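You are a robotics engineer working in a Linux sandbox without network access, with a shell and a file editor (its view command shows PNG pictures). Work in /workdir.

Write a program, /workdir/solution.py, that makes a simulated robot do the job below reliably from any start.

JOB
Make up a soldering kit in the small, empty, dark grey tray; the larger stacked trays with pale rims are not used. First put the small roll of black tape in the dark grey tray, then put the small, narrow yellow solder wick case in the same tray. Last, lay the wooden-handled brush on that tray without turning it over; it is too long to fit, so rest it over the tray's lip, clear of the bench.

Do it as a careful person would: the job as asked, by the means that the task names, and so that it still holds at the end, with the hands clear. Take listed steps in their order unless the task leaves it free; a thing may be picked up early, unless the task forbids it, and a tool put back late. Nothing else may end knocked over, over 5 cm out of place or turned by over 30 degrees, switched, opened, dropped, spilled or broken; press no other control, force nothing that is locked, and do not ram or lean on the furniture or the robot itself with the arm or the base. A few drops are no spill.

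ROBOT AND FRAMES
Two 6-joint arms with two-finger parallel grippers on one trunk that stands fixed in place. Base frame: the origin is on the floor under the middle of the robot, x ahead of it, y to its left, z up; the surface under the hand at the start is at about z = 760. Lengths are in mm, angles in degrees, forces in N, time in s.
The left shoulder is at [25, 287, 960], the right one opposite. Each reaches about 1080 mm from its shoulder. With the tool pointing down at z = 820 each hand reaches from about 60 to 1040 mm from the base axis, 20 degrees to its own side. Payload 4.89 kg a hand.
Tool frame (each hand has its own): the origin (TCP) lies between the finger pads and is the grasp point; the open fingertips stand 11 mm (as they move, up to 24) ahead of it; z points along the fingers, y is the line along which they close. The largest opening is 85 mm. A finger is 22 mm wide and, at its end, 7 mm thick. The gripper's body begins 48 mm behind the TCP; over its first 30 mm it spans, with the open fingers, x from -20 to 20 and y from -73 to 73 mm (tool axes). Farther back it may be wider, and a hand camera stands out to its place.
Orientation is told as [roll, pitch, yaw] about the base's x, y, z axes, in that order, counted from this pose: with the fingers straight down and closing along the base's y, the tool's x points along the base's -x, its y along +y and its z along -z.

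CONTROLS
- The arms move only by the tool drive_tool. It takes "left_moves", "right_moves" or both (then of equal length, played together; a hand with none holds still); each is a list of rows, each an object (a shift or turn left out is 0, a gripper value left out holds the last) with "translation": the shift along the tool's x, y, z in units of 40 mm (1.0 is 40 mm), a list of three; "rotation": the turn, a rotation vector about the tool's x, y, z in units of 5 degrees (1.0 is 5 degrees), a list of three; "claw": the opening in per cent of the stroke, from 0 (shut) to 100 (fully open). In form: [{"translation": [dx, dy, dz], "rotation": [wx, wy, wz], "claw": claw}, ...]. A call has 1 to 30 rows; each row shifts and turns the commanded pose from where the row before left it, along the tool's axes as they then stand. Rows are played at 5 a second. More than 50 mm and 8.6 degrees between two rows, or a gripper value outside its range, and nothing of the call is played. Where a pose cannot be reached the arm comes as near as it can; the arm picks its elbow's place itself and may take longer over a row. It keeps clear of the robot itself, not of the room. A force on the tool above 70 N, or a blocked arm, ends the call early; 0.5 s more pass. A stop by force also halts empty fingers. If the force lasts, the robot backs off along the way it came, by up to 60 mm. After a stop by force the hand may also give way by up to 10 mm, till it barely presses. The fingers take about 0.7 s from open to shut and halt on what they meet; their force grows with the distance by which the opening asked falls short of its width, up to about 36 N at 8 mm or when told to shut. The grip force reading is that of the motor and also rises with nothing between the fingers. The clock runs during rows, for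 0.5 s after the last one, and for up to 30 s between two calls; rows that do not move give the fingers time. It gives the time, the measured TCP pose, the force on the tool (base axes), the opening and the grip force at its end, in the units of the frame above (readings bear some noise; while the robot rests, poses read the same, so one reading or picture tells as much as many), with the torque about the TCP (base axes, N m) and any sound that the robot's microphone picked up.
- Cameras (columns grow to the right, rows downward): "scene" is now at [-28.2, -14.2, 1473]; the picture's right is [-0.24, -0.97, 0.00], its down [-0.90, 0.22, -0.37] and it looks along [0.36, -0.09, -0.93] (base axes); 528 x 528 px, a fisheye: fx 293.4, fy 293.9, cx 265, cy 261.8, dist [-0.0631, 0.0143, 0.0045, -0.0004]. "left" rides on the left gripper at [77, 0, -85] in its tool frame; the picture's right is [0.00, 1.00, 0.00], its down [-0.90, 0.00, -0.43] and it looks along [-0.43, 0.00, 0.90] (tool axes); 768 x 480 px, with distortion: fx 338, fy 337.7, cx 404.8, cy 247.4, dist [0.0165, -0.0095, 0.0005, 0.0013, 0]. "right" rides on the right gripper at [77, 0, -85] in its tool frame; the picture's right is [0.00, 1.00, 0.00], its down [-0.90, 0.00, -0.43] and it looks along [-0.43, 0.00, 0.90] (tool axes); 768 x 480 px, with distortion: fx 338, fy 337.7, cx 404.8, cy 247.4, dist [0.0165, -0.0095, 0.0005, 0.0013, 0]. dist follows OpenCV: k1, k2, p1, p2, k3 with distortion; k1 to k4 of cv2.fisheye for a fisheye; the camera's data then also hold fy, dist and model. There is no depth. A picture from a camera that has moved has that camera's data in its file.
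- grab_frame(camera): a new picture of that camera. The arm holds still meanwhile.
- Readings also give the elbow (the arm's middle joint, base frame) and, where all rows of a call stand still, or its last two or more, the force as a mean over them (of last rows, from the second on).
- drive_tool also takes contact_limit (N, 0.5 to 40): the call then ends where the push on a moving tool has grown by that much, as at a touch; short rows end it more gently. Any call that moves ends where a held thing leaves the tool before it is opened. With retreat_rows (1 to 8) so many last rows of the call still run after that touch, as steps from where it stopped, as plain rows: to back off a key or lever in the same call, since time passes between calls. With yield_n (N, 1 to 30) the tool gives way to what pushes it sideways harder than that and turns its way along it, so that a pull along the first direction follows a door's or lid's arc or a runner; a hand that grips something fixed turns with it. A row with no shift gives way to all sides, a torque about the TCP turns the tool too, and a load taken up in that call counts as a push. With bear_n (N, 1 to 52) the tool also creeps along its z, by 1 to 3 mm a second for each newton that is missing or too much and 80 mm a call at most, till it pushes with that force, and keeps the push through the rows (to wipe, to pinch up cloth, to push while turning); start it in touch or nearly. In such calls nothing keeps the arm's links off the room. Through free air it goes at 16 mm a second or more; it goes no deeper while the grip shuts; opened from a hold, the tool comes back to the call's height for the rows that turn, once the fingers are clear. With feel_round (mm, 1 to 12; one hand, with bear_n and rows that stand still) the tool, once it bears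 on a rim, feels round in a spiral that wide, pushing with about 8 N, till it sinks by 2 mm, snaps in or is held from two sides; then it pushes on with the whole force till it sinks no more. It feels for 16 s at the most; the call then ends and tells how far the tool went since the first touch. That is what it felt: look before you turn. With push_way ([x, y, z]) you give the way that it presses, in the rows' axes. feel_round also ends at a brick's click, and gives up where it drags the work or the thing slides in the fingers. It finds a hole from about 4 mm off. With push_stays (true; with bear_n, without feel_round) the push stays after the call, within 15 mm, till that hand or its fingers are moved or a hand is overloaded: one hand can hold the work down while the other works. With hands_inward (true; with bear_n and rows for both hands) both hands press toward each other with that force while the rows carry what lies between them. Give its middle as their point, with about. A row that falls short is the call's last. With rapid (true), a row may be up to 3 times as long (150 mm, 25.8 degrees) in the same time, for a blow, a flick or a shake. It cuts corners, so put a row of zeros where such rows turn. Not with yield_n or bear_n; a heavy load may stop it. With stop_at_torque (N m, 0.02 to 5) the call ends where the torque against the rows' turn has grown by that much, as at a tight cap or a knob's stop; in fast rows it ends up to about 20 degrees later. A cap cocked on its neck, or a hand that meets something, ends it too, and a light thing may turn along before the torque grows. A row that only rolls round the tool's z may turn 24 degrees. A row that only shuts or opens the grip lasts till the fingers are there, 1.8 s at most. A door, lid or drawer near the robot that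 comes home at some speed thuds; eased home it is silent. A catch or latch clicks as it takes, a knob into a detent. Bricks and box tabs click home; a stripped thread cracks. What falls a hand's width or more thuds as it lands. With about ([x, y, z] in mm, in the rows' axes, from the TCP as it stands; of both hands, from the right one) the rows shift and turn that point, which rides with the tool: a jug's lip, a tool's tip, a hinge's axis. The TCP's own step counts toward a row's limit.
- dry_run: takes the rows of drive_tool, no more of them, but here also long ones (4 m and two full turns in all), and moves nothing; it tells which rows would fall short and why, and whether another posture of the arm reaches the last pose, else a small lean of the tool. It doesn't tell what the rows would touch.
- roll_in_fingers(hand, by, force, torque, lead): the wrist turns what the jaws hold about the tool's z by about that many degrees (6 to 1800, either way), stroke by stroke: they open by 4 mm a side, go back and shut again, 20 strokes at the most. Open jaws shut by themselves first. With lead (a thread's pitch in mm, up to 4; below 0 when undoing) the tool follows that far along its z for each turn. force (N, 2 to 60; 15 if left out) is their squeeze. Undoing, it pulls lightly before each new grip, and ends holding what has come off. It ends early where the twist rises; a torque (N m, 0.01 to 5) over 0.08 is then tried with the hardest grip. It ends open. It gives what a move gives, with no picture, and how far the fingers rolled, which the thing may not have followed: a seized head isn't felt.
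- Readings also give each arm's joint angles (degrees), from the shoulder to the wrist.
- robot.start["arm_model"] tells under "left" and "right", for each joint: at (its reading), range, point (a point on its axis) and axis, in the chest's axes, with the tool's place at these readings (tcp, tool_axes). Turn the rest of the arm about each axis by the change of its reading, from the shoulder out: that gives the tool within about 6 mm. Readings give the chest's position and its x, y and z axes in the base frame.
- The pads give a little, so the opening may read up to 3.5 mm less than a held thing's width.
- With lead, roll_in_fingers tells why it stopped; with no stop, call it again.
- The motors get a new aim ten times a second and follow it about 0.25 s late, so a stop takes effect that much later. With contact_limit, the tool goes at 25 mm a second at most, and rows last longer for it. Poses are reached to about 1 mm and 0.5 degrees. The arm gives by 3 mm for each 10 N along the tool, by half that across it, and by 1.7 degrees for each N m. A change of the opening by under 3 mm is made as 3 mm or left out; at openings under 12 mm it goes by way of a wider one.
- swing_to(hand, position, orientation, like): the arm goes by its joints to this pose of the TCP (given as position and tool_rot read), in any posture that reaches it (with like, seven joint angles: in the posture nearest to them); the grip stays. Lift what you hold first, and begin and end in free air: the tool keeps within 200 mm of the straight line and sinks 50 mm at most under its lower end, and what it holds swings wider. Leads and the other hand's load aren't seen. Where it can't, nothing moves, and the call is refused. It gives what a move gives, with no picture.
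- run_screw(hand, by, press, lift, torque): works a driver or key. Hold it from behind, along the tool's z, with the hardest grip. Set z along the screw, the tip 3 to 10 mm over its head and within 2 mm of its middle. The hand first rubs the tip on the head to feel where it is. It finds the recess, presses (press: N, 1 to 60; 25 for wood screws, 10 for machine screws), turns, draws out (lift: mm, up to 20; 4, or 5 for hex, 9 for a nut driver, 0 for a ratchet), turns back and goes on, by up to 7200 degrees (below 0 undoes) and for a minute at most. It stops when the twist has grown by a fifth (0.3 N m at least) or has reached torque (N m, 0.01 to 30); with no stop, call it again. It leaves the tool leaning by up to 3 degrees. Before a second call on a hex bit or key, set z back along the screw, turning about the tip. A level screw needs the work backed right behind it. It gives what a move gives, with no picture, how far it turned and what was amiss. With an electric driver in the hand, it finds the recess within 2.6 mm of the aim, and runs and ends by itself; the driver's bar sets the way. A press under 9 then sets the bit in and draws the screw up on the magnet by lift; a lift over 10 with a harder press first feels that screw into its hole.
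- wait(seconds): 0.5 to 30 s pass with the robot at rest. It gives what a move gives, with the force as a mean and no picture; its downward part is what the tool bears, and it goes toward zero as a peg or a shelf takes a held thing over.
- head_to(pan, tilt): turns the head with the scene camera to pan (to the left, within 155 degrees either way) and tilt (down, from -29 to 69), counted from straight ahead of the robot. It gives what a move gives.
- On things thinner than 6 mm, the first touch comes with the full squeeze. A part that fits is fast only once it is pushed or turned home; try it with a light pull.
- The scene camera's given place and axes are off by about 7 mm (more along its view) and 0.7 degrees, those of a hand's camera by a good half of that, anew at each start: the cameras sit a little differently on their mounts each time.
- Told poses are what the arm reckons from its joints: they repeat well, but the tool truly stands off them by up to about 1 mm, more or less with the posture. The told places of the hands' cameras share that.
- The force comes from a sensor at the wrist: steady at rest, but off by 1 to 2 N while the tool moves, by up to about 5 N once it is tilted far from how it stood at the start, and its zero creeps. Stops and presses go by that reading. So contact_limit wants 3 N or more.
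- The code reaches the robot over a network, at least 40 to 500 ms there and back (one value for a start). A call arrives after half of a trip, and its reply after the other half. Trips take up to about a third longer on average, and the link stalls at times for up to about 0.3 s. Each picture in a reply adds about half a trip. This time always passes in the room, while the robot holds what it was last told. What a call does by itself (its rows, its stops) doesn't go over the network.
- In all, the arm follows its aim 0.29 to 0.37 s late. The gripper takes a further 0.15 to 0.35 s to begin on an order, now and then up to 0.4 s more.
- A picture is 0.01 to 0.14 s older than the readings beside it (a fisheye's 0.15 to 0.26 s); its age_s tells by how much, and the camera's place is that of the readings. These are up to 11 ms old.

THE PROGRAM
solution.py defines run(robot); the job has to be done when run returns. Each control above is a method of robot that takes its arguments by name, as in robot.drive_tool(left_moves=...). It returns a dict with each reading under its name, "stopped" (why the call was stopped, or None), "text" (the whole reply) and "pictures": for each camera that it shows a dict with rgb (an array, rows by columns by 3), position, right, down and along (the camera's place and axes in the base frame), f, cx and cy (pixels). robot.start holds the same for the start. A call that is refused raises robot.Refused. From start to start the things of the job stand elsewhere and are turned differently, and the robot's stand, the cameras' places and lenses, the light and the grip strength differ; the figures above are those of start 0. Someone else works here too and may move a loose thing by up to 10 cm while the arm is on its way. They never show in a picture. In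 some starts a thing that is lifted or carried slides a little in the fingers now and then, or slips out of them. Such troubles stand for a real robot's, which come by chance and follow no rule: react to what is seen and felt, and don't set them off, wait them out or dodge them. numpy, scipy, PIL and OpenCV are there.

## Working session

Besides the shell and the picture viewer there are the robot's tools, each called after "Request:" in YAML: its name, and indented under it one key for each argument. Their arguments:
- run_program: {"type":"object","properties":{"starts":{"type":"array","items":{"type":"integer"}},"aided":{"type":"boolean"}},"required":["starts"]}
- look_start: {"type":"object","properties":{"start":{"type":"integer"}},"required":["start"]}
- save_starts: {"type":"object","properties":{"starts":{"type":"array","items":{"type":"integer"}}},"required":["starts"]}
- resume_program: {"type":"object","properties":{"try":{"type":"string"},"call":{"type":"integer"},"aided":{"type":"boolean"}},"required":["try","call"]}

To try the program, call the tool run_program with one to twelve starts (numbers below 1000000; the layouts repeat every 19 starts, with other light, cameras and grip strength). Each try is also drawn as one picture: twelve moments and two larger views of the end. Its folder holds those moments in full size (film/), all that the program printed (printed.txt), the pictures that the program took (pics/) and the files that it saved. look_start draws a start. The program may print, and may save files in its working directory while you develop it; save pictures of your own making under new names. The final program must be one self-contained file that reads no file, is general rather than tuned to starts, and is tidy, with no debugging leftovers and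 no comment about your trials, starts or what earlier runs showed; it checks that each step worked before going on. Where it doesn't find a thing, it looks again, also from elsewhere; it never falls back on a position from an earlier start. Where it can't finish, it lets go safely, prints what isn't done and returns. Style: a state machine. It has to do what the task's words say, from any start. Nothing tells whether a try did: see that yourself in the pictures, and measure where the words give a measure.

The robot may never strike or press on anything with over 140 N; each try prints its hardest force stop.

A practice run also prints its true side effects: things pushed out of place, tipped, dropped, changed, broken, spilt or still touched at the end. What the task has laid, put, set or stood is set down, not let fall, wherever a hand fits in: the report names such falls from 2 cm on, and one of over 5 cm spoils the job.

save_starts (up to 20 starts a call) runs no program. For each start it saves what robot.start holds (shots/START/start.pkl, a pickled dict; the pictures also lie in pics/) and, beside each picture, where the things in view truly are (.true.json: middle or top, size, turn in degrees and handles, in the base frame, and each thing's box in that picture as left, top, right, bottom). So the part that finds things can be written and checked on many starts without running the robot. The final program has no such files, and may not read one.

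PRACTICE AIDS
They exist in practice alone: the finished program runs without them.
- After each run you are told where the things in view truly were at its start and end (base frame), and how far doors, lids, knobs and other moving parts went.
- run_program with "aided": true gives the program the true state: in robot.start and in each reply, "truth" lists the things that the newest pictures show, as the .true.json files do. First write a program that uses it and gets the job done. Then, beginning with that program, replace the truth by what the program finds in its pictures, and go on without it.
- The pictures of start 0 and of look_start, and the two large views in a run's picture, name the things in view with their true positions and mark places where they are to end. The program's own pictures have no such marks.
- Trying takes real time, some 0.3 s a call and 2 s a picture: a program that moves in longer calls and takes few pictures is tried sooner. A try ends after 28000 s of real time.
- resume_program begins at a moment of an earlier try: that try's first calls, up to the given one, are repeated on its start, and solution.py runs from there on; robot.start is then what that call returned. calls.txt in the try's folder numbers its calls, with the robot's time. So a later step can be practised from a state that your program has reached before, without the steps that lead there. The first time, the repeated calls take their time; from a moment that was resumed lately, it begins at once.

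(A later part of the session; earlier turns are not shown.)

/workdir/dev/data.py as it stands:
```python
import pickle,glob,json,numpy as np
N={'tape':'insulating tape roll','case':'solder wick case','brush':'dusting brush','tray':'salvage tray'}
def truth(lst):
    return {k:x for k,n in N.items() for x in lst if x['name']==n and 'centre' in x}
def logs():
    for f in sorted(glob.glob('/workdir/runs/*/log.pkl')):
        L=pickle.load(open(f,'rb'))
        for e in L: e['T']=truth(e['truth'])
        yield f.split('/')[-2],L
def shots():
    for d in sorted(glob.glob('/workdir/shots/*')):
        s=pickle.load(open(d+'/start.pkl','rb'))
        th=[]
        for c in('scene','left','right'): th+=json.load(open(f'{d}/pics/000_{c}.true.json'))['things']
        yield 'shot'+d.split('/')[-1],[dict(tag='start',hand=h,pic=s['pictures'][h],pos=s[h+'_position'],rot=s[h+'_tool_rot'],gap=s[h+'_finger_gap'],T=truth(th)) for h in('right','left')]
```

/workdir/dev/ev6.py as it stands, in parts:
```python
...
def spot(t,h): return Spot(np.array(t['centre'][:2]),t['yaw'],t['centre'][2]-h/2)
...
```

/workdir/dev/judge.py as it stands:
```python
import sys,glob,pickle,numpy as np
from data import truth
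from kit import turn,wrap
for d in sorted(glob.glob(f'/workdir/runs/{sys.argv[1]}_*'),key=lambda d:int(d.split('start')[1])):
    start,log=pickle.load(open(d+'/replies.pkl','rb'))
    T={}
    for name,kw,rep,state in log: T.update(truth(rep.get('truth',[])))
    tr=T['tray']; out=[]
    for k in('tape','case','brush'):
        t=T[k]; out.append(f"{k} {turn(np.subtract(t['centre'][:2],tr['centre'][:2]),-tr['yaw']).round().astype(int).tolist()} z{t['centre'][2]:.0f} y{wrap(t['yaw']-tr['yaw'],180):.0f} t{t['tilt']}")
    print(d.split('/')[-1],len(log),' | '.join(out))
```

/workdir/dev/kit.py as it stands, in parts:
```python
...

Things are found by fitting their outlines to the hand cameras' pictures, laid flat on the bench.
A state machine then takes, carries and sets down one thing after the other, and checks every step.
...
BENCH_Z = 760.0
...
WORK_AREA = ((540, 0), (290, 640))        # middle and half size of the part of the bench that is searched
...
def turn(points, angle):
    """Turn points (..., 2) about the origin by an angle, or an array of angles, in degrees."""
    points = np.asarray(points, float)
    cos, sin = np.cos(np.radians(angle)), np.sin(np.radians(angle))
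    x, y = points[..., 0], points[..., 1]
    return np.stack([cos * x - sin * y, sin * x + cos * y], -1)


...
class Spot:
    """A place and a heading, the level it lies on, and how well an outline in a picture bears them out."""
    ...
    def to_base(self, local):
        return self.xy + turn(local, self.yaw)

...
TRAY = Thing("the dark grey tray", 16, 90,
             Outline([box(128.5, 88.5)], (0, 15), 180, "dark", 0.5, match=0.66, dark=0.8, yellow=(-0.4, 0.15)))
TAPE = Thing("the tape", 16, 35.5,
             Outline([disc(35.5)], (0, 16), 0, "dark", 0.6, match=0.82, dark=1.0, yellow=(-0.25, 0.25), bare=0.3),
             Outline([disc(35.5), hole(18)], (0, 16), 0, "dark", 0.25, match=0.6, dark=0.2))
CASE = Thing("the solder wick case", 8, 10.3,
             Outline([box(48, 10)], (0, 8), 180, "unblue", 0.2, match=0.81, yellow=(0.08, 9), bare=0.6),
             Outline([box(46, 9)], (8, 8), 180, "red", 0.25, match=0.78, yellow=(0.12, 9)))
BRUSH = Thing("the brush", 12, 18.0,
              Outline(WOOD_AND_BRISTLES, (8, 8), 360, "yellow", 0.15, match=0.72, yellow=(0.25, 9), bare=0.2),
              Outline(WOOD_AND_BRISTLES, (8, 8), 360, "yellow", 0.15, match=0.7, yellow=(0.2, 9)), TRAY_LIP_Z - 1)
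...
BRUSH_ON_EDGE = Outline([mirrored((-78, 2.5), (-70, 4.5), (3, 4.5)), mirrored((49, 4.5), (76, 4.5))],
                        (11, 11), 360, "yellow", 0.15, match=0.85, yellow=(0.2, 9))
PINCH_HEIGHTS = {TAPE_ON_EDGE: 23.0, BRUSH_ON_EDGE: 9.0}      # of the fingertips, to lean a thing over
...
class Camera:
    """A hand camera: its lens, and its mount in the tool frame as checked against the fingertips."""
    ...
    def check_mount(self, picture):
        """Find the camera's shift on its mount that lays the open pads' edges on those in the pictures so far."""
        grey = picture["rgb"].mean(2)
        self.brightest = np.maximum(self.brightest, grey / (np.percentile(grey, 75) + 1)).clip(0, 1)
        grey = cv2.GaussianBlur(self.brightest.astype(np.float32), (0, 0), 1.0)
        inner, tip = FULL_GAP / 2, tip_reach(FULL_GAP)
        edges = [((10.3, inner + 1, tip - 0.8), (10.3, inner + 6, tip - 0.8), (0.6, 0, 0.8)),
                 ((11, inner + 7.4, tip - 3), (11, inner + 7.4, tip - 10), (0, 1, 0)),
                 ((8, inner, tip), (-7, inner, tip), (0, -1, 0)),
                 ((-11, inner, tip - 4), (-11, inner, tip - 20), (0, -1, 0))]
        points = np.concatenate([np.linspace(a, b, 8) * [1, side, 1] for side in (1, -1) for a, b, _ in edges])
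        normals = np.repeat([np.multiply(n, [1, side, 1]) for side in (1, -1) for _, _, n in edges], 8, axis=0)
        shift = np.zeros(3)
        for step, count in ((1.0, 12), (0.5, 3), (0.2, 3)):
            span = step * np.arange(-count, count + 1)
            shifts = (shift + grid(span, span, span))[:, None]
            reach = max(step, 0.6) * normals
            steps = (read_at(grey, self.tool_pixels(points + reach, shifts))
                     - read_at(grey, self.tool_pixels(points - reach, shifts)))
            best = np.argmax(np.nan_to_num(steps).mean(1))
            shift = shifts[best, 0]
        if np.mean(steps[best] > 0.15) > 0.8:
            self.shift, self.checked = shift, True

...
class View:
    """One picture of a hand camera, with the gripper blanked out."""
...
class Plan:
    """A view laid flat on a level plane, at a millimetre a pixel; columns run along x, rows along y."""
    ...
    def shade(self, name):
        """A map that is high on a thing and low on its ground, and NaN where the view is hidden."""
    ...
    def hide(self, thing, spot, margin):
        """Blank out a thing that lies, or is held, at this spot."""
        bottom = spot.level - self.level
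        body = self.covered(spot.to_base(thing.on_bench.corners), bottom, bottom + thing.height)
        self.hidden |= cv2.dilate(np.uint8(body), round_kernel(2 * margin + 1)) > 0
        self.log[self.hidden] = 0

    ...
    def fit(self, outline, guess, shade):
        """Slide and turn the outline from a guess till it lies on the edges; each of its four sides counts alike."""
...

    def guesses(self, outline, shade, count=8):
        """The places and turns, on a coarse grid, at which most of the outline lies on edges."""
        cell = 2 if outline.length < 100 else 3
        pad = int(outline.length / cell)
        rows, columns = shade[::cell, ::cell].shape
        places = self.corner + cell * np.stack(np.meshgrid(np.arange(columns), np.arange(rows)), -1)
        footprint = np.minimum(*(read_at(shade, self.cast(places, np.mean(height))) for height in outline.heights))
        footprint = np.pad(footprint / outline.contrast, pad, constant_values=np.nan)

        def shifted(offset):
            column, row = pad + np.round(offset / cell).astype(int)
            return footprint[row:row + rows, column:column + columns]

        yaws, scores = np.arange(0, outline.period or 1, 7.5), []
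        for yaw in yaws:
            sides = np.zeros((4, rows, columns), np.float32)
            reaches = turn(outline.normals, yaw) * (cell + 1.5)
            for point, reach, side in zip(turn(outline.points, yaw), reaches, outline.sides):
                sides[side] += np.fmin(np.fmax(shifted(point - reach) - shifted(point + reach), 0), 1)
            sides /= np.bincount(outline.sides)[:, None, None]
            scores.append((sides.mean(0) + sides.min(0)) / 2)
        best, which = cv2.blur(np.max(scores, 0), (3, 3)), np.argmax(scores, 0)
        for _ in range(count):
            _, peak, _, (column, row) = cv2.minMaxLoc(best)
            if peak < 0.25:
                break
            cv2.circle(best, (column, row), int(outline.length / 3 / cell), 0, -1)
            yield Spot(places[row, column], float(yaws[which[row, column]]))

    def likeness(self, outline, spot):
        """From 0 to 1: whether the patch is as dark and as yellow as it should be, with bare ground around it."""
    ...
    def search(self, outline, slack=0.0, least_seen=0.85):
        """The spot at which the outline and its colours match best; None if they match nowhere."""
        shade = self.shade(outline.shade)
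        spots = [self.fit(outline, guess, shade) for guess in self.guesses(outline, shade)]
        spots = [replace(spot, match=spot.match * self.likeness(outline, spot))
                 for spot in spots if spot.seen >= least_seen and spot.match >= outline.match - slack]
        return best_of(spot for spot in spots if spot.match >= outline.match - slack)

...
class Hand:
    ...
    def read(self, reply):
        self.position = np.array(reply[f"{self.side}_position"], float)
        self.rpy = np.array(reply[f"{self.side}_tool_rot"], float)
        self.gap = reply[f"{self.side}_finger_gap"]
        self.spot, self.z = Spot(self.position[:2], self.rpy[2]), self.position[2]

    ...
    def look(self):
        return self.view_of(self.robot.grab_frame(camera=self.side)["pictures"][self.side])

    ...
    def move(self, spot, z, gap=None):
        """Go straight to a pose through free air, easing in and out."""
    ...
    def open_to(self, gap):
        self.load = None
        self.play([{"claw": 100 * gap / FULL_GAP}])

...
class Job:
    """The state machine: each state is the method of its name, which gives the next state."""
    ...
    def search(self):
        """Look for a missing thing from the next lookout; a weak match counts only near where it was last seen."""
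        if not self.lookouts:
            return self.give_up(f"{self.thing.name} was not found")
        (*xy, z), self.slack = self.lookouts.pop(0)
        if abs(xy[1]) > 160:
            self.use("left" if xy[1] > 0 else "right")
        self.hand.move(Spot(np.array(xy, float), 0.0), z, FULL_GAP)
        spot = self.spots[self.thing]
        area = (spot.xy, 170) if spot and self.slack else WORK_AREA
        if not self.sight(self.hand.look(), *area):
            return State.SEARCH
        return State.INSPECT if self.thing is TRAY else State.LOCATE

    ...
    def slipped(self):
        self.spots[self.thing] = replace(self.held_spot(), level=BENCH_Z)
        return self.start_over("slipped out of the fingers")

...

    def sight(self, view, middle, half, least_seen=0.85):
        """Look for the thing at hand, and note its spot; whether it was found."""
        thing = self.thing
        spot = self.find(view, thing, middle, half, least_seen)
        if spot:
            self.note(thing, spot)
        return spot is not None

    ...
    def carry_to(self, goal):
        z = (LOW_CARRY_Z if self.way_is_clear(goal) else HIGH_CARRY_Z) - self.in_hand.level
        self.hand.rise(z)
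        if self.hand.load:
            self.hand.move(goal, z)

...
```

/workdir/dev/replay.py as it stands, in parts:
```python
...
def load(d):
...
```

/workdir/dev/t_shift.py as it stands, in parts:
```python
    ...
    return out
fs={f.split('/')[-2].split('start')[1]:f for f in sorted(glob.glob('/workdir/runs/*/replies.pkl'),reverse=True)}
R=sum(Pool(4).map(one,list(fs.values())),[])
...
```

```bash
cd /workdir/dev; python3 tr.py 039_start20001 0 75 | cut -c1-210
```

```text
5 survey -> INSPECT dark r [ 450 -299 1100] -0.2 gap 84 ([470, -14], 141, 760, 1.0, 1.0) || tape [446, -5, 772] y138 t0 L[-24, -15] ; case [465, -517, 764] y-11 t0 L[313, -401] ; brush [409, 251, 766] y-68 t0 L
7 inspect -> LOCATE solde r [469 -14 940] -1.8 gap 84 ([461, -524], 171, 760, 0.94, 1.0) || 
9 locate -> REACH solde r [ 462 -524 937] -9.0 gap 84 ([462, -518], 168, 760, 0.92, 1.0) || 
13 reach -> LOCATE solde r [ 461 -518 939] -11 gap 29 ([462, -518], 168, 760, 0.92, 1.0) || STOP z822 F[0, 0, 0]
15 locate -> REACH solde r [ 462 -518 939] -12 gap 85 ([462, -518], 169, 760, 0.88, 1.0) || 
19 reach -> LOCATE solde r [ 444. -513 940. ] -11 gap 20 ([462, -518], 169, 760, 0.88, 1.0) || STOP z816 F[0, 0, 1]
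21 locate -> DRAW_CLEAR solde r [ 463 -518 940] -11 gap 84 ([462, -518], 169, 760, 0.86, 1.0) || 
28 draw_clear -> LOCATE solde r [ 472 -483 939. ] -104 gap 0.0 ([462, -518], 169, 760, 0.86, 1.0) || STOP z792 F[-1, 0, 0]
32 locate -> REACH solde r [ 470 -489 939] -11 gap 84 ([470, -489], 170, 760, 1.0, 1.0) || case [472, -488, 764] y-11 t0 L[301, -374]
39 reach -> GRIP solde r [ 470 -488 785] -9.9 gap 29 ([470, -488], 170, 760, 1.0, 1.0) || 
41 grip -> CARRY solde r [ 470 -488 820] -9.9 gap 10 ([470, -488], 170, 760, 1.0, 1.0) ('held', 0.2) || 
43 carry -> SET_DOWN solde r [484 -38 820] -39 gap 10 ([470, -488], 170, 760, 1.0, 1.0) ('held', 0.2) || case [486, -39, 799] y-39 t0 L[29, -17]
50 set_down -> INSPECT dark r [483 -37. 940] -39 gap 18 ([474, -7.7], 141, 760, 1.0, 0.39) || STOP z789 F[-1, 0, 0] ; case [485, -37, 768] y-39 t0 L[27, -16]
52 inspect -> LOCATE brush r [474 -7.6 939] -1.1 gap 85 ([414, 250], 292, 760, 0.89, 1.0) || 
55 locate -> SEARCH brush l [414 250 939] 111 gap 85 ([414, 250], 292, 760, 0.89, 1.0) || 
57 search -> LOCATE brush l [ 448 299 1100] 0.0 gap 85 ([414, 250], 292, 760, 0.88, 1.0) || 
59 locate -> SEARCH brush l [415 251 939] 111 gap 85 ([414, 250], 292, 760, 0.88, 1.0) || 
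61 search -> LOCATE brush l [ 519 249 1020] 0.0 gap 85 ([416, 250], 292, 760, 0.73, 0.88) || 
63 locate -> SEARCH brush l [416 250 939] 112 gap 85 ([416, 250], 292, 760, 0.73, 0.88) || 
65 search -> LOCATE brush l [ 380 150 1019] -0.2 gap 85 ([408, 250], 292, 760, 0.98, 1.0) || 
67 locate -> REACH brush l [408 250 939] 111 gap 85 ([410, 250], 292, 760, 0.96, 1.0) || 
74 reach -> GRIP brush l [408 251 785] 111 gap 27 ([408, 251], 292, 760, 1.0, 1.0) || 
```

```bash
cd /workdir/dev; cat > t_shift2.py <<'E'
import glob,numpy as np,pickle,re
from multiprocessing import Pool
import kit
src=open('kit.py').read().replace("""        if np.mean(steps[best] > 0.15) > 0.8:
            self.shift, self.checked = shift, True""","        return shift, np.mean(steps[best] > 0.15), np.mean(steps[best] > 0.08), np.nanmean(steps[best])")
ns={}; exec(src,ns)
def one(f):
    start,log=pickle.load(open(f,'rb')); out=[]
    for s in('left','right'):
        if s not in start['pictures']: continue
        c=ns['Camera'](start['pictures'][s],np.array(start[s+'_position']),np.array(start[s+'_tool_rot']))
        pics=[start['pictures'][s]]+[r['pictures'][s] for n,k,r,st in log if n=='grab_frame' and k['camera']==s and st in('survey','inspect','locate','search')][:4]
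        out.append((f.split('/')[-2],s,[c.check_mount(p) for p in pics]))
    return out
fs={f.split('/')[-2].split('start')[1]:f for f in sorted(glob.glob('/workdir/runs/*/replies.pkl'),reverse=True)}
fs=list(fs.values())+glob.glob('/workdir/runs/03[3-9]*/replies.pkl')
R=sum(Pool(4).map(one,fs),[])
pickle.dump(R,open('shift2.pkl','wb'))
E
python3 t_shift2.py; python3 - <<'E'
import pickle,numpy as np
R=pickle.load(open('/workdir/dev/shift2.pkl','rb'))
rows=[]; first=[]
for run,s,L in R:
    ok=[l for l in L if l[1]>.8]
    first.append(next((i for i,l in enumerate(L) if l[1]>.8),9))
    if not ok: print('never',run,s,[(l[0].round(1).tolist(),round(l[1],2),round(l[2],2)) for l in L]); continue
    ref=np.median([l[0] for l in ok],0)
    for l in L: rows.append((l[1],l[2],l[3],np.linalg.norm(l[0]-ref)))
print(np.bincount(first)); rows=np.array(rows)
for col in (0,1):
  for lo in np.arange(.3,1,.1):
    m=(rows[:,col]>lo)&(rows[:,col]<=lo+.1)
    if m.any(): print(col,round(lo,1),m.sum(),'err med %.1f p90 %.1f max %.1f'%(np.median(rows[m,3]),np.percentile(rows[m,3],90),rows[m,3].max()))
E
```

```text
never 039_start20001 left [([9.2, 4.2, -14.1], np.float64(0.48), np.float64(0.5)), ([6.9, 2.8, -11.0], np.float64(0.58), np.float64(0.86)), ([6.9, 2.8, -11.0], np.float64(0.56), np.float64(0.86)), ([6.9, 2.8, -11.0], np.float64(0.58), np.float64(0.86)), ([6.9, 2.8, -11.0], np.float64(0.58), np.float64(0.86))]
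never 037_start109 right [([-9.2, -13.4, 2.9], np.float64(0.14), np.float64(0.14)), ([-11.2, -10.2, 5.2], np.float64(0.2), np.float64(0.2)), ([-1.7, 2.0, 14.1], np.float64(0.2), np.float64(0.2)), ([-1.7, 2.0, 14.1], np.float64(0.2), np.float64(0.2)), ([-1.7, 2.0, 14.1], np.float64(0.2), np.float64(0.2))]
never 038_start50 right [([9.2, -6.5, 13.3], np.float64(0.17), np.float64(0.17)), ([13.4, -3.4, 8.9], np.float64(0.31), np.float64(0.33)), ([-4.7, 5.2, 0.4], np.float64(0.39), np.float64(0.58)), ([-4.7, 5.2, 0.4], np.float64(0.39), np.float64(0.58)), ([-4.5, 5.2, 0.2], np.float64(0.39), np.float64(0.62))]
[82 45 27  1  0  0  0  0  0  3]
0 0.4 7 err med 7.1 p90 18.3 max 23.1
0 0.5 10 err med 0.5 p90 6.9 max 7.8
0 0.6 38 err med 0.6 p90 7.3 max 13.4
0 0.7 50 err med 0.3 p90 0.5 max 6.5
0 0.8 85 err med 0.2 p90 0.4 max 0.6
0 0.9 491 err med 0.0 p90 0.2 max 0.5
1 0.4 1 err med 23.1 p90 23.1 max 23.1
1 0.5 7 err med 0.5 p90 14.5 max 15.1
1 0.6 32 err med 1.2 p90 7.2 max 13.4
1 0.7 38 err med 0.3 p90 6.5 max 7.7
1 0.8 61 err med 0.3 p90 0.4 max 0.9
1 0.9 542 err med 0.0 p90 0.2 max 0.5
```

```bash
cd /workdir/dev; python3 - <<'E'
s=open('kit.py').read()
def rep(a,b):
    global s
    assert s.count(a)==1,(a,s.count(a))
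    s=s.replace(a,b)
rep("""        if np.mean(steps[best] > 0.15) > 0.8:
            self.shift, self.checked = shift, True
""","""        if np.mean(steps[best] > 0.08) > 0.8:         # faint edges will do till clear ones are seen
            self.shift, self.checked = shift, np.mean(steps[best] > 0.15) > 0.8
""")
open('kit.py','w').write(s)
E
cat > wall.py <<'E'


# ---- development: the case and the brush are first dropped hard against the tray's outer wall
_carry = Job.carry
_dropped = set()
def _bad_carry(self):
    thing = self.thing
    if thing is TAPE or thing in _dropped:
        return _carry(self)
    _dropped.add(thing)
    tray, aim = self.spots[TRAY], self.aim()
    off = 45 + (7.5 if thing is CASE else 13)
    xy = max((tray.to_base([0, s * off]) for s in (1, -1)), key=lambda p: p[0] if tray.xy[0] < 500 else -p[0])
    goal = Spot(xy - turn(self.in_hand.xy, aim.yaw), aim.yaw)
    self.carry_to(goal)
    if self.hand.load:
        self.hand.move(goal, BENCH_Z + 18 - self.in_hand.level)
    self.hand.open_to(self.hand.gap + 8)
    return self.slipped()
Job.carry = _bad_carry
E
cat kit.py tail.py wall.py > ../solution.py
```

```text
(no output)
```

Request:
run_program:
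  starts: [120,121,122,123]
  aided: true

```text
start 120: the program ran to its end; ended at 319 s after 160 calls; force stops 0; side effects: none; picture: runs/040_start120/film.png
truly, at the start (base frame, mm): insulating tape roll middle [525.0, -298.0, 768.0], turned -112.0 degrees; salvage tray top [450.0, -123.0, 764.0], turned -154.0 degrees; solder wick case middle [556.0, -194.0, 764.0], turned -87.0 degrees; dusting brush middle [513.0, 44.0, 766.0], turned 55.0 degrees; salvage tray middle [450.0, -123.0, 768.0], turned -154.0 degrees; monitor power button middle [468.0, -650.0, 938.0], slid to -0.0 (shut 0.0, open 2.0); mini computer middle [460.0, -632.0, 779.0], turned 90.0 degrees; foam-lined tray middle [680.0, -498.0, 766.0], turned 97.0 degrees; foam-lined tray middle [703.0, -496.0, 778.0], turned 94.0 degrees; rosin lid middle [613.0, -122.0, 803.0], turned 90.0 degrees; flux carton middle [626.0, 185.0, 782.0], turned 82.0 degrees; rosin pot middle [613.0, -122.0, 779.0], turned 90.0 degrees; gel pen middle [757.0, 201.0, 815.0], turned 84.0 degrees; ballpoint pen middle [769.0, 207.0, 827.0], turned 89.0 degrees; monitor middle [435.0, -840.0, 974.0], turned 90.0 degrees; keyboard cord middle [724.0, -689.0, 765.0]
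truly, at the end (base frame, mm): insulating tape roll middle [466.0, -96.0, 772.0], turned -146.0 degrees; salvage tray top [451.0, -121.0, 764.0], turned -154.0 degrees; solder wick case middle [419.0, -119.0, 768.0], turned 26.0 degrees; dusting brush middle [459.0, -141.0, 781.0], turned 25.0 degrees; salvage tray middle [451.0, -121.0, 768.0], turned -154.0 degrees; video cord middle [350.0, -717.0, 850.0]; mini computer middle [460.0, -632.0, 779.0], turned 90.0 degrees; monitor middle [435.0, -840.0, 974.0], turned 90.0 degrees; multimeter dial middle [665.0, 476.0, 926.0], turned to 0.0 degrees (shut 0.0, open 180.0); multimeter middle [661.0, 476.0, 908.0], turned 89.0 degrees
truly, parts that move: monitor power button slides from 0 (shut) to 2 (open) mm: -0 at the start, -0 to -0 on the way, -0 at the end; multimeter dial turns from 0 (shut) to 180 (open) degrees: 0 at the start, 0 to 0 on the way, 0 at the end; parts box lid turns from 0 (shut) to 175 (open) degrees: -0 at the start, -0 to -0 on the way, -0 at the end
the solder wick case slipped out of the fingers; looking again
the solder wick case was not reached: the hand met something; looking again
the solder wick case was not reached: the hand met something; looking again
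the brush slipped out of the fingers; looking again
the brush was not reached: the hand met something; looking again
the brush was not reached: the hand met something; looking again
the tape: in place
the solder wick case: in place
the brush: in place

start 121: the program ran to its end; ended at 335 s after 163 calls; force stops 0; side effects: none; picture: runs/040_start121/film.png
truly, at the start (base frame, mm): insulating tape roll middle [495.0, -497.0, 768.0], turned -32.0 degrees; salvage tray top [546.0, -289.0, 764.0], turned 140.0 degrees; solder wick case middle [612.0, -112.0, 764.0], turned 87.0 degrees; dusting brush middle [576.0, 380.0, 766.0], turned 115.0 degrees; salvage tray middle [546.0, -289.0, 768.0], turned 140.0 degrees; flux carton middle [676.0, 135.0, 782.0], turned 82.0 degrees; glue carton middle [685.0, 243.0, 781.0], turned 85.0 degrees; gel pen middle [807.0, 151.0, 815.0], turned 84.0 degrees; ballpoint pen middle [819.0, 157.0, 827.0], turned 89.0 degrees; pen cup middle [801.0, 164.0, 790.0], turned 90.0 degrees; red test lead middle [834.0, 266.0, 821.0]; rosin lid middle [663.0, -172.0, 803.0], turned 90.0 degrees; black test lead middle [792.0, 340.0, 832.0]; multimeter dial middle [715.0, 426.0, 926.0], turned to 0.0 degrees (shut 0.0, open 180.0); multimeter middle [711.0, 426.0, 908.0], turned 89.0 degrees; mini computer middle [510.0, -682.0, 779.0], turned 90.0 degrees
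truly, at the end (base frame, mm): insulating tape roll middle [517.0, -285.0, 772.0], turned 62.0 degrees; salvage tray top [546.0, -288.0, 764.0], turned 140.0 degrees; solder wick case middle [559.0, -319.0, 768.0], turned 140.0 degrees; dusting brush middle [560.0, -271.0, 781.0], turned -40.0 degrees; salvage tray middle [546.0, -288.0, 768.0], turned 140.0 degrees; video cord middle [400.0, -767.0, 850.0]; mini computer middle [510.0, -682.0, 779.0], turned 90.0 degrees
truly, parts that move: multimeter dial turns from 0 (shut) to 180 (open) degrees: 0 at the start, 0 to 0 on the way, 0 at the end; parts box lid turns from 0 (shut) to 175 (open) degrees: -0 at the start, -0 to -0 on the way, -0 at the end
the solder wick case slipped out of the fingers; looking again
the solder wick case was not reached: the hand met something; looking again
the solder wick case was not reached: the hand met something; looking again
the brush slipped out of the fingers; looking again
the brush was not reached: the hand met something; looking again
the brush was not reached: the hand met something; looking again
the tape: in place
the solder wick case: in place
the brush: in place

start 122: the program ran to its end; ended at 292 s after 135 calls; force stops 0; side effects: none; picture: runs/040_start122/film.png
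truly, at the start (base frame, mm): insulating tape roll middle [556.0, -188.0, 768.0], turned 121.0 degrees; salvage tray top [416.0, -80.0, 764.0], turned 101.0 degrees; solder wick case middle [633.0, -62.0, 764.0], turned -17.0 degrees; dusting brush middle [518.0, 275.0, 766.0], turned 49.0 degrees; salvage tray middle [416.0, -80.0, 768.0], turned 101.0 degrees; gel pen middle [807.0, 201.0, 815.0], turned 84.0 degrees; ballpoint pen middle [819.0, 207.0, 827.0], turned 89.0 degrees; flux carton middle [676.0, 185.0, 782.0], turned 82.0 degrees; pen cup middle [801.0, 214.0, 790.0], turned 90.0 degrees; glue carton middle [685.0, 293.0, 781.0], turned 85.0 degrees; red test lead middle [834.0, 316.0, 821.0]; black test lead middle [792.0, 389.0, 832.0]; six-lobe screwdriver middle [968.0, 170.0, 858.0], turned 90.0 degrees; pocket screwdriver middle [966.0, 125.0, 843.0], turned 90.0 degrees; needle probe case middle [960.0, 243.0, 833.0], turned 90.0 degrees; plastic pry stick middle [948.0, 258.0, 817.0], turned 90.0 degrees
truly, at the end (base frame, mm): insulating tape roll middle [396.0, -57.0, 772.0], turned 151.0 degrees; salvage tray top [416.0, -80.0, 764.0], turned 101.0 degrees; solder wick case middle [406.0, -112.0, 768.0], turned -79.0 degrees; dusting brush middle [437.0, -75.0, 781.0], turned -79.0 degrees; salvage tray middle [416.0, -80.0, 768.0], turned 101.0 degrees; video cord middle [400.0, -717.0, 850.0]; mini computer middle [510.0, -632.0, 779.0], turned 90.0 degrees; monitor middle [485.0, -840.0, 974.0], turned 90.0 degrees
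truly, parts that move: multimeter dial turns from 0 (shut) to 180 (open) degrees: 0 at the start, 0 to 0 on the way, 0 at the end; parts box lid turns from 0 (shut) to 175 (open) degrees: -0 at the start, -0 to -0 on the way, -0 at the end
the solder wick case slipped out of the fingers; looking again
the solder wick case was not reached: the hand met something; looking again
the solder wick case was not reached: the hand met something; looking again
the brush slipped out of the fingers; looking again
the tape: in place
the solder wick case: in place
the brush: in place

start 123: the program ran to its end; ended at 186 s after 92 calls; force stops 0; side effects: none; picture: runs/040_start123/film.png
truly, at the start (base frame, mm): insulating tape roll middle [435.0, 8.0, 768.0], turned -69.0 degrees; salvage tray top [625.0, 63.0, 764.0], turned 18.0 degrees; solder wick case middle [580.0, -293.0, 764.0], turned -179.0 degrees; dusting brush middle [497.0, 297.0, 766.0], turned 98.0 degrees; salvage tray middle [625.0, 63.0, 768.0], turned 18.0 degrees; flux carton middle [676.0, 235.0, 782.0], turned 82.0 degrees; glue carton middle [685.0, 343.0, 781.0], turned 85.0 degrees; ballpoint pen middle [819.0, 257.0, 827.0], turned 89.0 degrees; gel pen middle [807.0, 251.0, 815.0], turned 84.0 degrees; pen cup middle [801.0, 264.0, 790.0], turned 90.0 degrees; red test lead middle [834.0, 366.0, 821.0]; black test lead middle [792.0, 439.0, 832.0]; multimeter dial middle [715.0, 525.0, 926.0], turned to 0.0 degrees (shut 0.0, open 180.0); multimeter middle [711.0, 526.0, 908.0], turned 89.0 degrees; soldering tip cleaner middle [759.0, 450.0, 788.0], turned 72.0 degrees; parts cabinet middle [713.0, 556.0, 827.0], turned 89.0 degrees
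truly, at the end (base frame, mm): insulating tape roll middle [646.0, 85.0, 772.0], turned -146.0 degrees; salvage tray top [625.0, 63.0, 764.0], turned 18.0 degrees; solder wick case middle [611.0, 114.0, 764.0], turned -164.0 degrees; dusting brush middle [497.0, 297.0, 766.0], turned 98.0 degrees; salvage tray middle [625.0, 63.0, 768.0], turned 18.0 degrees; video cord middle [400.0, -667.0, 850.0]; monitor middle [485.0, -790.0, 974.0], turned 90.0 degrees; mini computer middle [510.0, -582.0, 779.0], turned 90.0 degrees
truly, parts that move: multimeter dial turns from 0 (shut) to 180 (open) degrees: 0 at the start, 0 to 0 on the way, 0 at the end; parts box lid turns from 0 (shut) to 175 (open) degrees: -0 at the start, -0 to -0 on the way, -0 at the end
the solder wick case slipped out of the fingers; looking again
the tape: in place
the solder wick case: NOT DONE
the brush: NOT DONE
stopped early: the solder wick case was not found
```

```bash
cd /workdir/dev; python3 judge.py 040; for r in 120 121 122; do python3 tr.py 040_start$r | grep -A2 "draw_clear ->" | grep -v "^--" | cut -c1-190; done; python3 tr.py 040_start123 40 | cut -c1-200;  ls ../runs/040_start123/pics | grep png | tr '\n' ' '
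```

```text
040_start120 160 tape [-24, -16] z772 y8 t0 | case [28, -16] z768 y0 t0 | brush [2, 21] z781 y-1 t1
040_start121 163 tape [24, 16] z772 y-78 t0 | case [-30, 15] z768 y0 t0 | brush [0, -22] z781 y0 t1
040_start122 135 tape [26, 15] z772 y50 t0 | case [-30, 16] z768 y0 t0 | brush [1, -22] z781 y0 t1
040_start123 92 tape [27, 14] z772 y16 t0 | case [2, 53] z764 y-2 t0 | brush [-49, 262] z766 y80 t0
72 draw_clear -> LOCATE solde r [ 494 -203 939] -60 gap 0.0 ([476, -171], 26, 760, 1.0, 0.7) || STOP z792 F[0, 1, 1]
74 locate -> REACH solde r [ 475 -171 939] 26 gap 85 ([490, -197], 27, 760, 1.0, 1.0) || case [491, -197, 764] y27 t0 L[-4, 85]
81 reach -> GRIP solde r [ 489 -197 784] 26 gap 29 ([490, -197], 27, 760, 1.0, 1.0) || STOP z784 F[-1, 0, 0]
137 draw_clear -> LOCATE brush r [ 491 -205. 939. ] -60 gap 0.0 ([474, -173], 26, 760, 0.94, 1.0) || STOP z797 F[-1, 0, 0]
139 locate -> REACH brush r [ 474 -173 939] 25 gap 84 ([488, -199], 25, 760, 0.99, 1.0) || brush [489, -200, 766] y25 t0 L[0, 88]
146 reach -> GRIP brush r [ 489 -200. 785] 25 gap 37 ([489, -199], 25, 760, 1.0, 1.0) || 
72 draw_clear -> LOCATE solde r [ 493 -358 938] -119 gap 0.0 ([511, -326], 140, 760, 0.97, 0.63) || STOP z792 F[0, 0, 0]
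74 locate -> REACH solde r [ 513 -326 940] -40 gap 85 ([497, -351], 141, 760, 1.0, 1.0) || case [498, -353, 764] y141 t0 L[-4, 80]
81 reach -> GRIP solde r [ 496 -351 785] -39 gap 29 ([497, -351], 141, 760, 1.0, 1.0) || 
140 draw_clear -> LOCATE brush r [ 482 -355 938] 45 gap 0.0 ([507, -328], 320, 760, 0.95, 1.0) || STOP z796 F[0, 0, 0]
142 locate -> REACH brush r [ 507 -328 939] -40 gap 85 ([486, -349], 320, 760, 1.0, 1.0) || brush [487, -351, 766] y-40 t0 L[5, 85]
149 reach -> GRIP brush r [ 487. -351 785] -39 gap 37 ([486, -350], 320, 760, 1.0, 1.0) || 
72 draw_clear -> LOCATE solde r [503 -71 938] 0.1 gap 0.0 ([468, -71], 103, 760, 1.0, 0.67) || STOP z792 F[0, 0, 1]
74 locate -> REACH solde r [468. -70 939] -77 gap 84 ([496, -70], 102, 760, 1.0, 1.0) || case [496, -70, 764] y-77 t0 L[-5, -80]
81 reach -> GRIP solde r [495 -69 784. ] -77 gap 29 ([496, -69], 103, 760, 1.0, 1.0) || 
40 grip -> CARRY solde r [ 578 -293. 820] 2.0 gap 10 ([578, -292], 1, 760, 1.0, 1.0) ('held', -0.5) || 
45 carry -> LOCATE solde r [609 114 939] 17 gap 29 ([609, 113], 18, 760, 0.0, 0.0) || 
47 locate -> SEARCH solde r [609 114 939] 17 gap 85 ([609, 113], 18, 760, 0.0, 0.0) || case [611, 114, 764] y-164 t0 L[2, 53]
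91 search -> FINISH solde r [ 400 -420 1020] 0.0 gap 85 ([609, 113], 18, 760, 0.0, 0.0) || 
92 finish -> END solde r [ 280 -480 1099] 0.0 gap 85 ([609, 113], 18, 760, 0.0, 0.0) || 
000_left.png 000_right.png 000_scene.png 002_left.png 005_right.png 009_right.png 012_right.png 017_right.png 026_right.png 031_right.png 037_right.png 039_right.png 045_right.png 060_right.png 064_left.png 067_left.png 069_left.png 072_left.png 074_left.png 077_left.png 079_left.png 083_right.png 085_right.png 088_right.png 091_left.png 094_left.png 096_left.png 098_left.png 101_left.png 103_left.png 105_left.png 109_right.png 111_right.png 113_right.png 
```

```bash
cd /workdir/dev; cat > t_w.py <<'E'
import pickle,numpy as np,cv2
from data import truth
from kit import *
start,log=pickle.load(open('/workdir/runs/040_start123/replies.pkl','rb'))
s='right'; cam=Camera(start['pictures'][s],np.array(start[s+'_position']),np.array(start[s+'_tool_rot']))
cam.check_mount(start['pictures'][s]); cam.check_mount(log[3][2]['pictures'][s]); print(cam.checked,cam.shift)
v=View(cam,log[46][2]['pictures'][s],85)
p=Plan(v,(611,114),90); raw=p.shade('unblue').copy(); lg=p.log.copy()
p.hide(TRAY,Spot(np.array([624.,63.]),18.),3)
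sh=p.shade('unblue')
for g in list(p.guesses(CASE.on_bench,sh))+[Spot(np.array([610.,114.]),16.)]:
    f=p.fit(CASE.on_bench,g,sh); print(g.xy,g.yaw,f.xy.round(1),round(f.yaw),round(f.match,2),round(f.seen,2),p.likeness(CASE.on_bench,f))
u=lambda a:cv2.resize(np.uint8(np.nan_to_num(a,nan=.5).clip(0,1)*255),None,fx=3,fy=3,interpolation=0)
g3=lambda a:np.dstack([a]*3)
cv2.imwrite('z.png',np.hstack([u(np.exp(lg[...,::-1])*.8),g3(u(raw/2)),g3(u(sh/2))]))
E
python3 t_w.py
```

```text
True [4.  2.5 2. ]
[609 118] 15.0 [609.9 115.4] 18 1.0 0.67 1.0
[610. 114.] 16.0 [610.2 115.1] 16 1.0 0.67 1.0
```

View /workdir/dev/z.png

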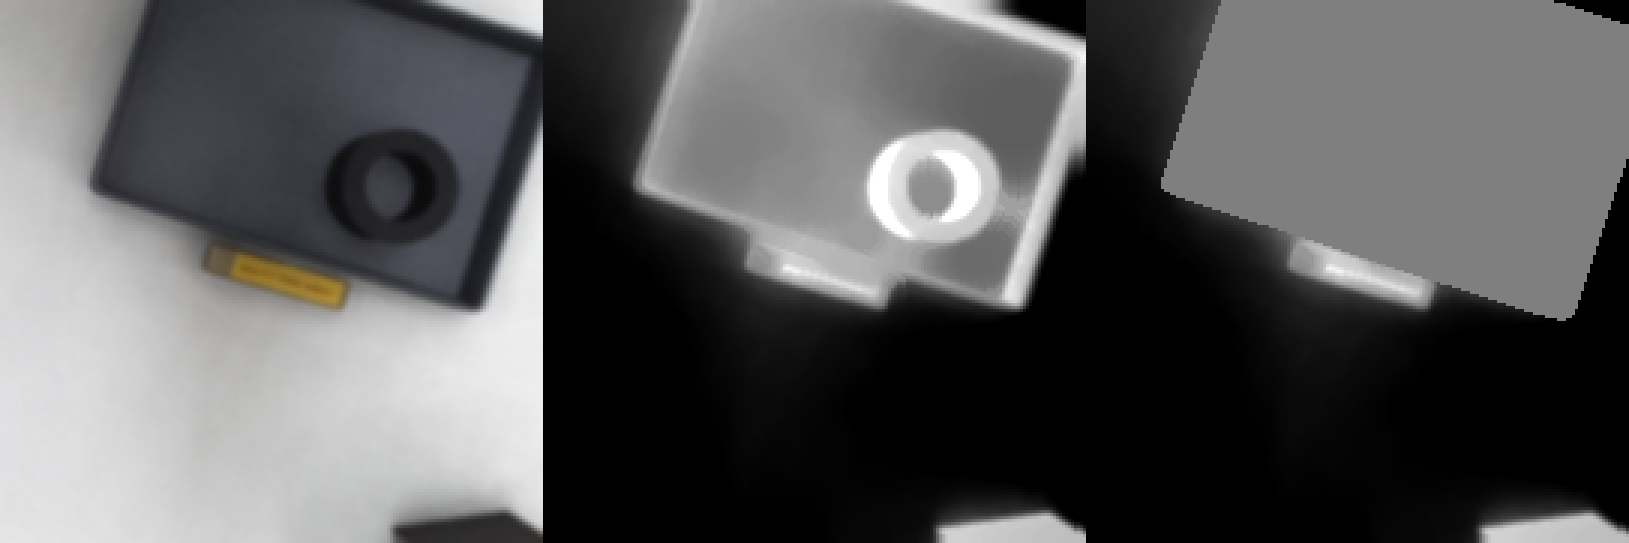

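```bash
cd /workdir/dev; cat > t_w2.py <<'E'
exec(open('t_w.py').read().split("p=Plan")[0])
p=Plan(v,(609,113),190); p.hide(TRAY,Spot(np.array([624.,63.]),18.),3)
sh=p.shade('unblue')
for g in list(p.guesses(CASE.on_bench,sh,count=25)):
    f=p.fit(CASE.on_bench,g,sh); print(g.xy,g.yaw,f.xy.round(1),round(f.yaw),round(f.match,2),round(f.seen,2),round(p.likeness(CASE.on_bench,f),2))
E
python3 t_w2.py
```

```text
True [4.  2.5 2. ]
[681 205] 7.5 [675.7 201.4] -6 0.45 1.0 0.0
[503 247] 112.5 [499.7 247.9] 98 0.27 1.0 0.72
[501 267] 75.0 [500.7 267.1] 71 0.49 1.0 0.83
[697 207] 30.0 [696.9 205.7] 30 0.49 1.0 0.0
[667 213] 52.5 [672.5 213. ] 43 0.38 1.0 0.0
[715 227] 67.5 [713.5 230.6] 82 0.26 1.0 0.0
[697 227] 0.0 [694.3 224.4] 10 0.24 1.0 0.0
[609 117] 7.5 [609.9 115.4] 19 1.0 0.67 0.97
[677 227] 7.5 [676.6 226.9] 15 0.32 1.0 0.0
[671 243] 127.5 [671.8 245.2] 131 0.35 0.83 0.0
[673 -63] 165.0 [674.5 -64.7] 160 0.32 0.7 0.93
[665 197] 165.0 [675.5 201.4] 175 0.45 1.0 0.0
[645 205] 165.0 [650.8 204.2] 174 0.12 1.0 0.0
[665 -49] 45.0 [665.6 -55.4] 33 0.26 0.97 0.91
[695 243] 15.0 [700.2 249.5] 20 0.4 0.67 0.0
[505 231] 75.0 [506.8 230.1] 79 0.2 1.0 0.9
[787 265] 97.5 [789.  265.8] 105 0.63 0.63 0.0
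[653 221] 97.5 [659.  222.6] 84 0.26 1.0 0.0
```

```bash
cd /workdir/dev; python3 - <<'E'
s=open('kit.py').read()
def rep(a,b):
    global s
    assert s.count(a)==1,(a,s.count(a))
    s=s.replace(a,b)
rep("def guesses(self, outline, shade, count=8):","def guesses(self, outline, shade, count=16):")
rep("""        area = (spot.xy, 170) if spot and self.slack else WORK_AREA
        if not self.sight(self.hand.look(), *area):
""","""        area, least_seen = ((spot.xy, 170), 0.5) if spot and self.slack else (WORK_AREA, 0.85)
        if not self.sight(self.hand.look(), *area, least_seen):
""")
rep("def sight(self, view, middle, half, least_seen=0.85):","def sight(self, view, middle, half, least_seen):")
open('kit.py','w').write(s)
E
cat replay.py; nproc
```

```text
import os; os.environ['OPENBLAS_NUM_THREADS']='1'
import sys,pickle,numpy as np,kit
from data import truth
from kit import *
class Done(Exception): pass
def load(d):
    start,log=pickle.load(open(f'/workdir/runs/{d}/replies.pkl','rb'))
    cams={}; last={h:start for h in('left','right')}; out=[]
    for h in last:
        cams[h]=Camera(start['pictures'][h],np.array(start[h+'_position']),start[h+'_tool_rot']); cams[h].check_mount(start['pictures'][h])
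    for i,(name,kw,rep,state) in enumerate(log,1):
        if name=='drive_tool': last['left' if 'left_moves' in kw else 'right']=rep; continue
        h=kw['camera']; r=last[h]; gap=r[h+'_finger_gap']; pic=rep['pictures'][h]
        if gap>84 and not cams[h].checked: cams[h].check_mount(pic)
        out.append(dict(i=i,state=state,hand=h,pos=np.array(r[h+'_position']),yaw=r[h+'_tool_rot'][2],gap=gap,pic=pic,cam=cams[h],T=truth(rep.get('truth',[])),run=d))
    return out
2
```

```bash
cd /workdir/dev; cat > t_fp.py <<'E'
from replay import *
import glob,cv2
from multiprocessing import Pool
cv2.setNumThreads(1)
K={'tray':TRAY,'tape':TAPE,'case':CASE,'brush':BRUSH}
def one(d):
    res=[]
    try: P=load(d)
    except Exception as e: return res
    for e in P:
        if e['gap']<84 or e['state'] not in('survey','locate','inspect'): continue
        v=View(e['cam'],e['pic'],e['gap']); far=e['state']=='survey'
        plan=Plan(v,*(WORK_AREA if far else (e['pos'][:2],190)))
        for k,o in [(k,t.on_bench) for k,t in K.items()]+([] if far else [('brush',BRUSH_ON_EDGE)]):
            if not far and o is not BRUSH_ON_EDGE and not (k in e['T'] and np.linalg.norm(np.subtract(e['T'][k]['centre'][:2],e['pos'][:2]))<120): 
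                if k!='case': continue
            s=plan.search(o,0,.85 if far else .5); t=e['T'].get(k)
            if s is None: res.append((k,far,'none')); continue
            err=np.linalg.norm(s.xy-t['centre'][:2]) if t else 999
            bad=err>14 or (o is BRUSH_ON_EDGE and t['tilt']<45)
            res.append((k+('_edge' if o is BRUSH_ON_EDGE else ''),far,'FALSE' if bad else 'ok'))
            if bad: print(d,e['i'],e['state'],k,o is BRUSH_ON_EDGE,s.xy.round(),round(s.match,2),round(s.seen,2),t and t['centre'],flush=True)
    return res
ds={d.split('start')[1]:d.split('/')[-2] for d in sorted(glob.glob('/workdir/runs/*/replies.pkl'),reverse=True) if d.split('/')[-2]>='008'}
R=sum(Pool(2).map(one,list(ds.values())[:40],1),[])
print(sorted(Counter(R).items()))
E
timeout 570 python3 t_fp.py
```

```text
019_start114 91 inspect brush True [ 525. -102.] 0.85 1.0 [527.0, -108.0, 781.0]
018_start112 140 inspect brush False [452. -47.] 0.86 0.64 [521.0, -55.0, 781.0]
010_start84 136 locate brush False [422.  -8.] 0.84 0.64 [436.0, -77.0, 781.0]
010_start84 136 locate brush True [427.  -4.] 0.87 0.64 [436.0, -77.0, 781.0]
010_start82 129 locate brush False [ 397. -169.] 0.84 0.64 [459.0, -138.0, 781.0]
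009_start78 74 inspect brush False [362. -56.] 0.83 0.64 [431.0, -48.0, 781.0]
[(('brush', False, 'FALSE'), 4), (('brush', False, 'none'), 465), (('brush', False, 'ok'), 57), (('brush', True, 'none'), 34), (('brush', True, 'ok'), 46), (('brush_edge', False, 'FALSE'), 2), (('brush_edge', False, 'ok'), 6), (('case', False, 'none'), 290), (('case', False, 'ok'), 142), (('case', True, 'none'), 27), (('case', True, 'ok'), 53), (('tape', False, 'none'), 224), (('tape', False, 'ok'), 50), (('tape', True, 'none'), 31), (('tape', True, 'ok'), 49), (('tray', False, 'none'), 6), (('tray', False, 'ok'), 272), (('tray', True, 'none'), 16), (('tray', True, 'ok'), 64)]
```

```bash
cd /workdir/dev; sed -i 's/(11, 11), 360, "yellow", 0.15, match=0.85/(11, 11), 360, "yellow", 0.15, match=0.9/' kit.py; grep -n "match=0.9" kit.py; cat kit.py tail.py wall.py > ../solution.py
```

```text
169:                        (11, 11), 360, "yellow", 0.15, match=0.9, yellow=(0.2, 9))
```

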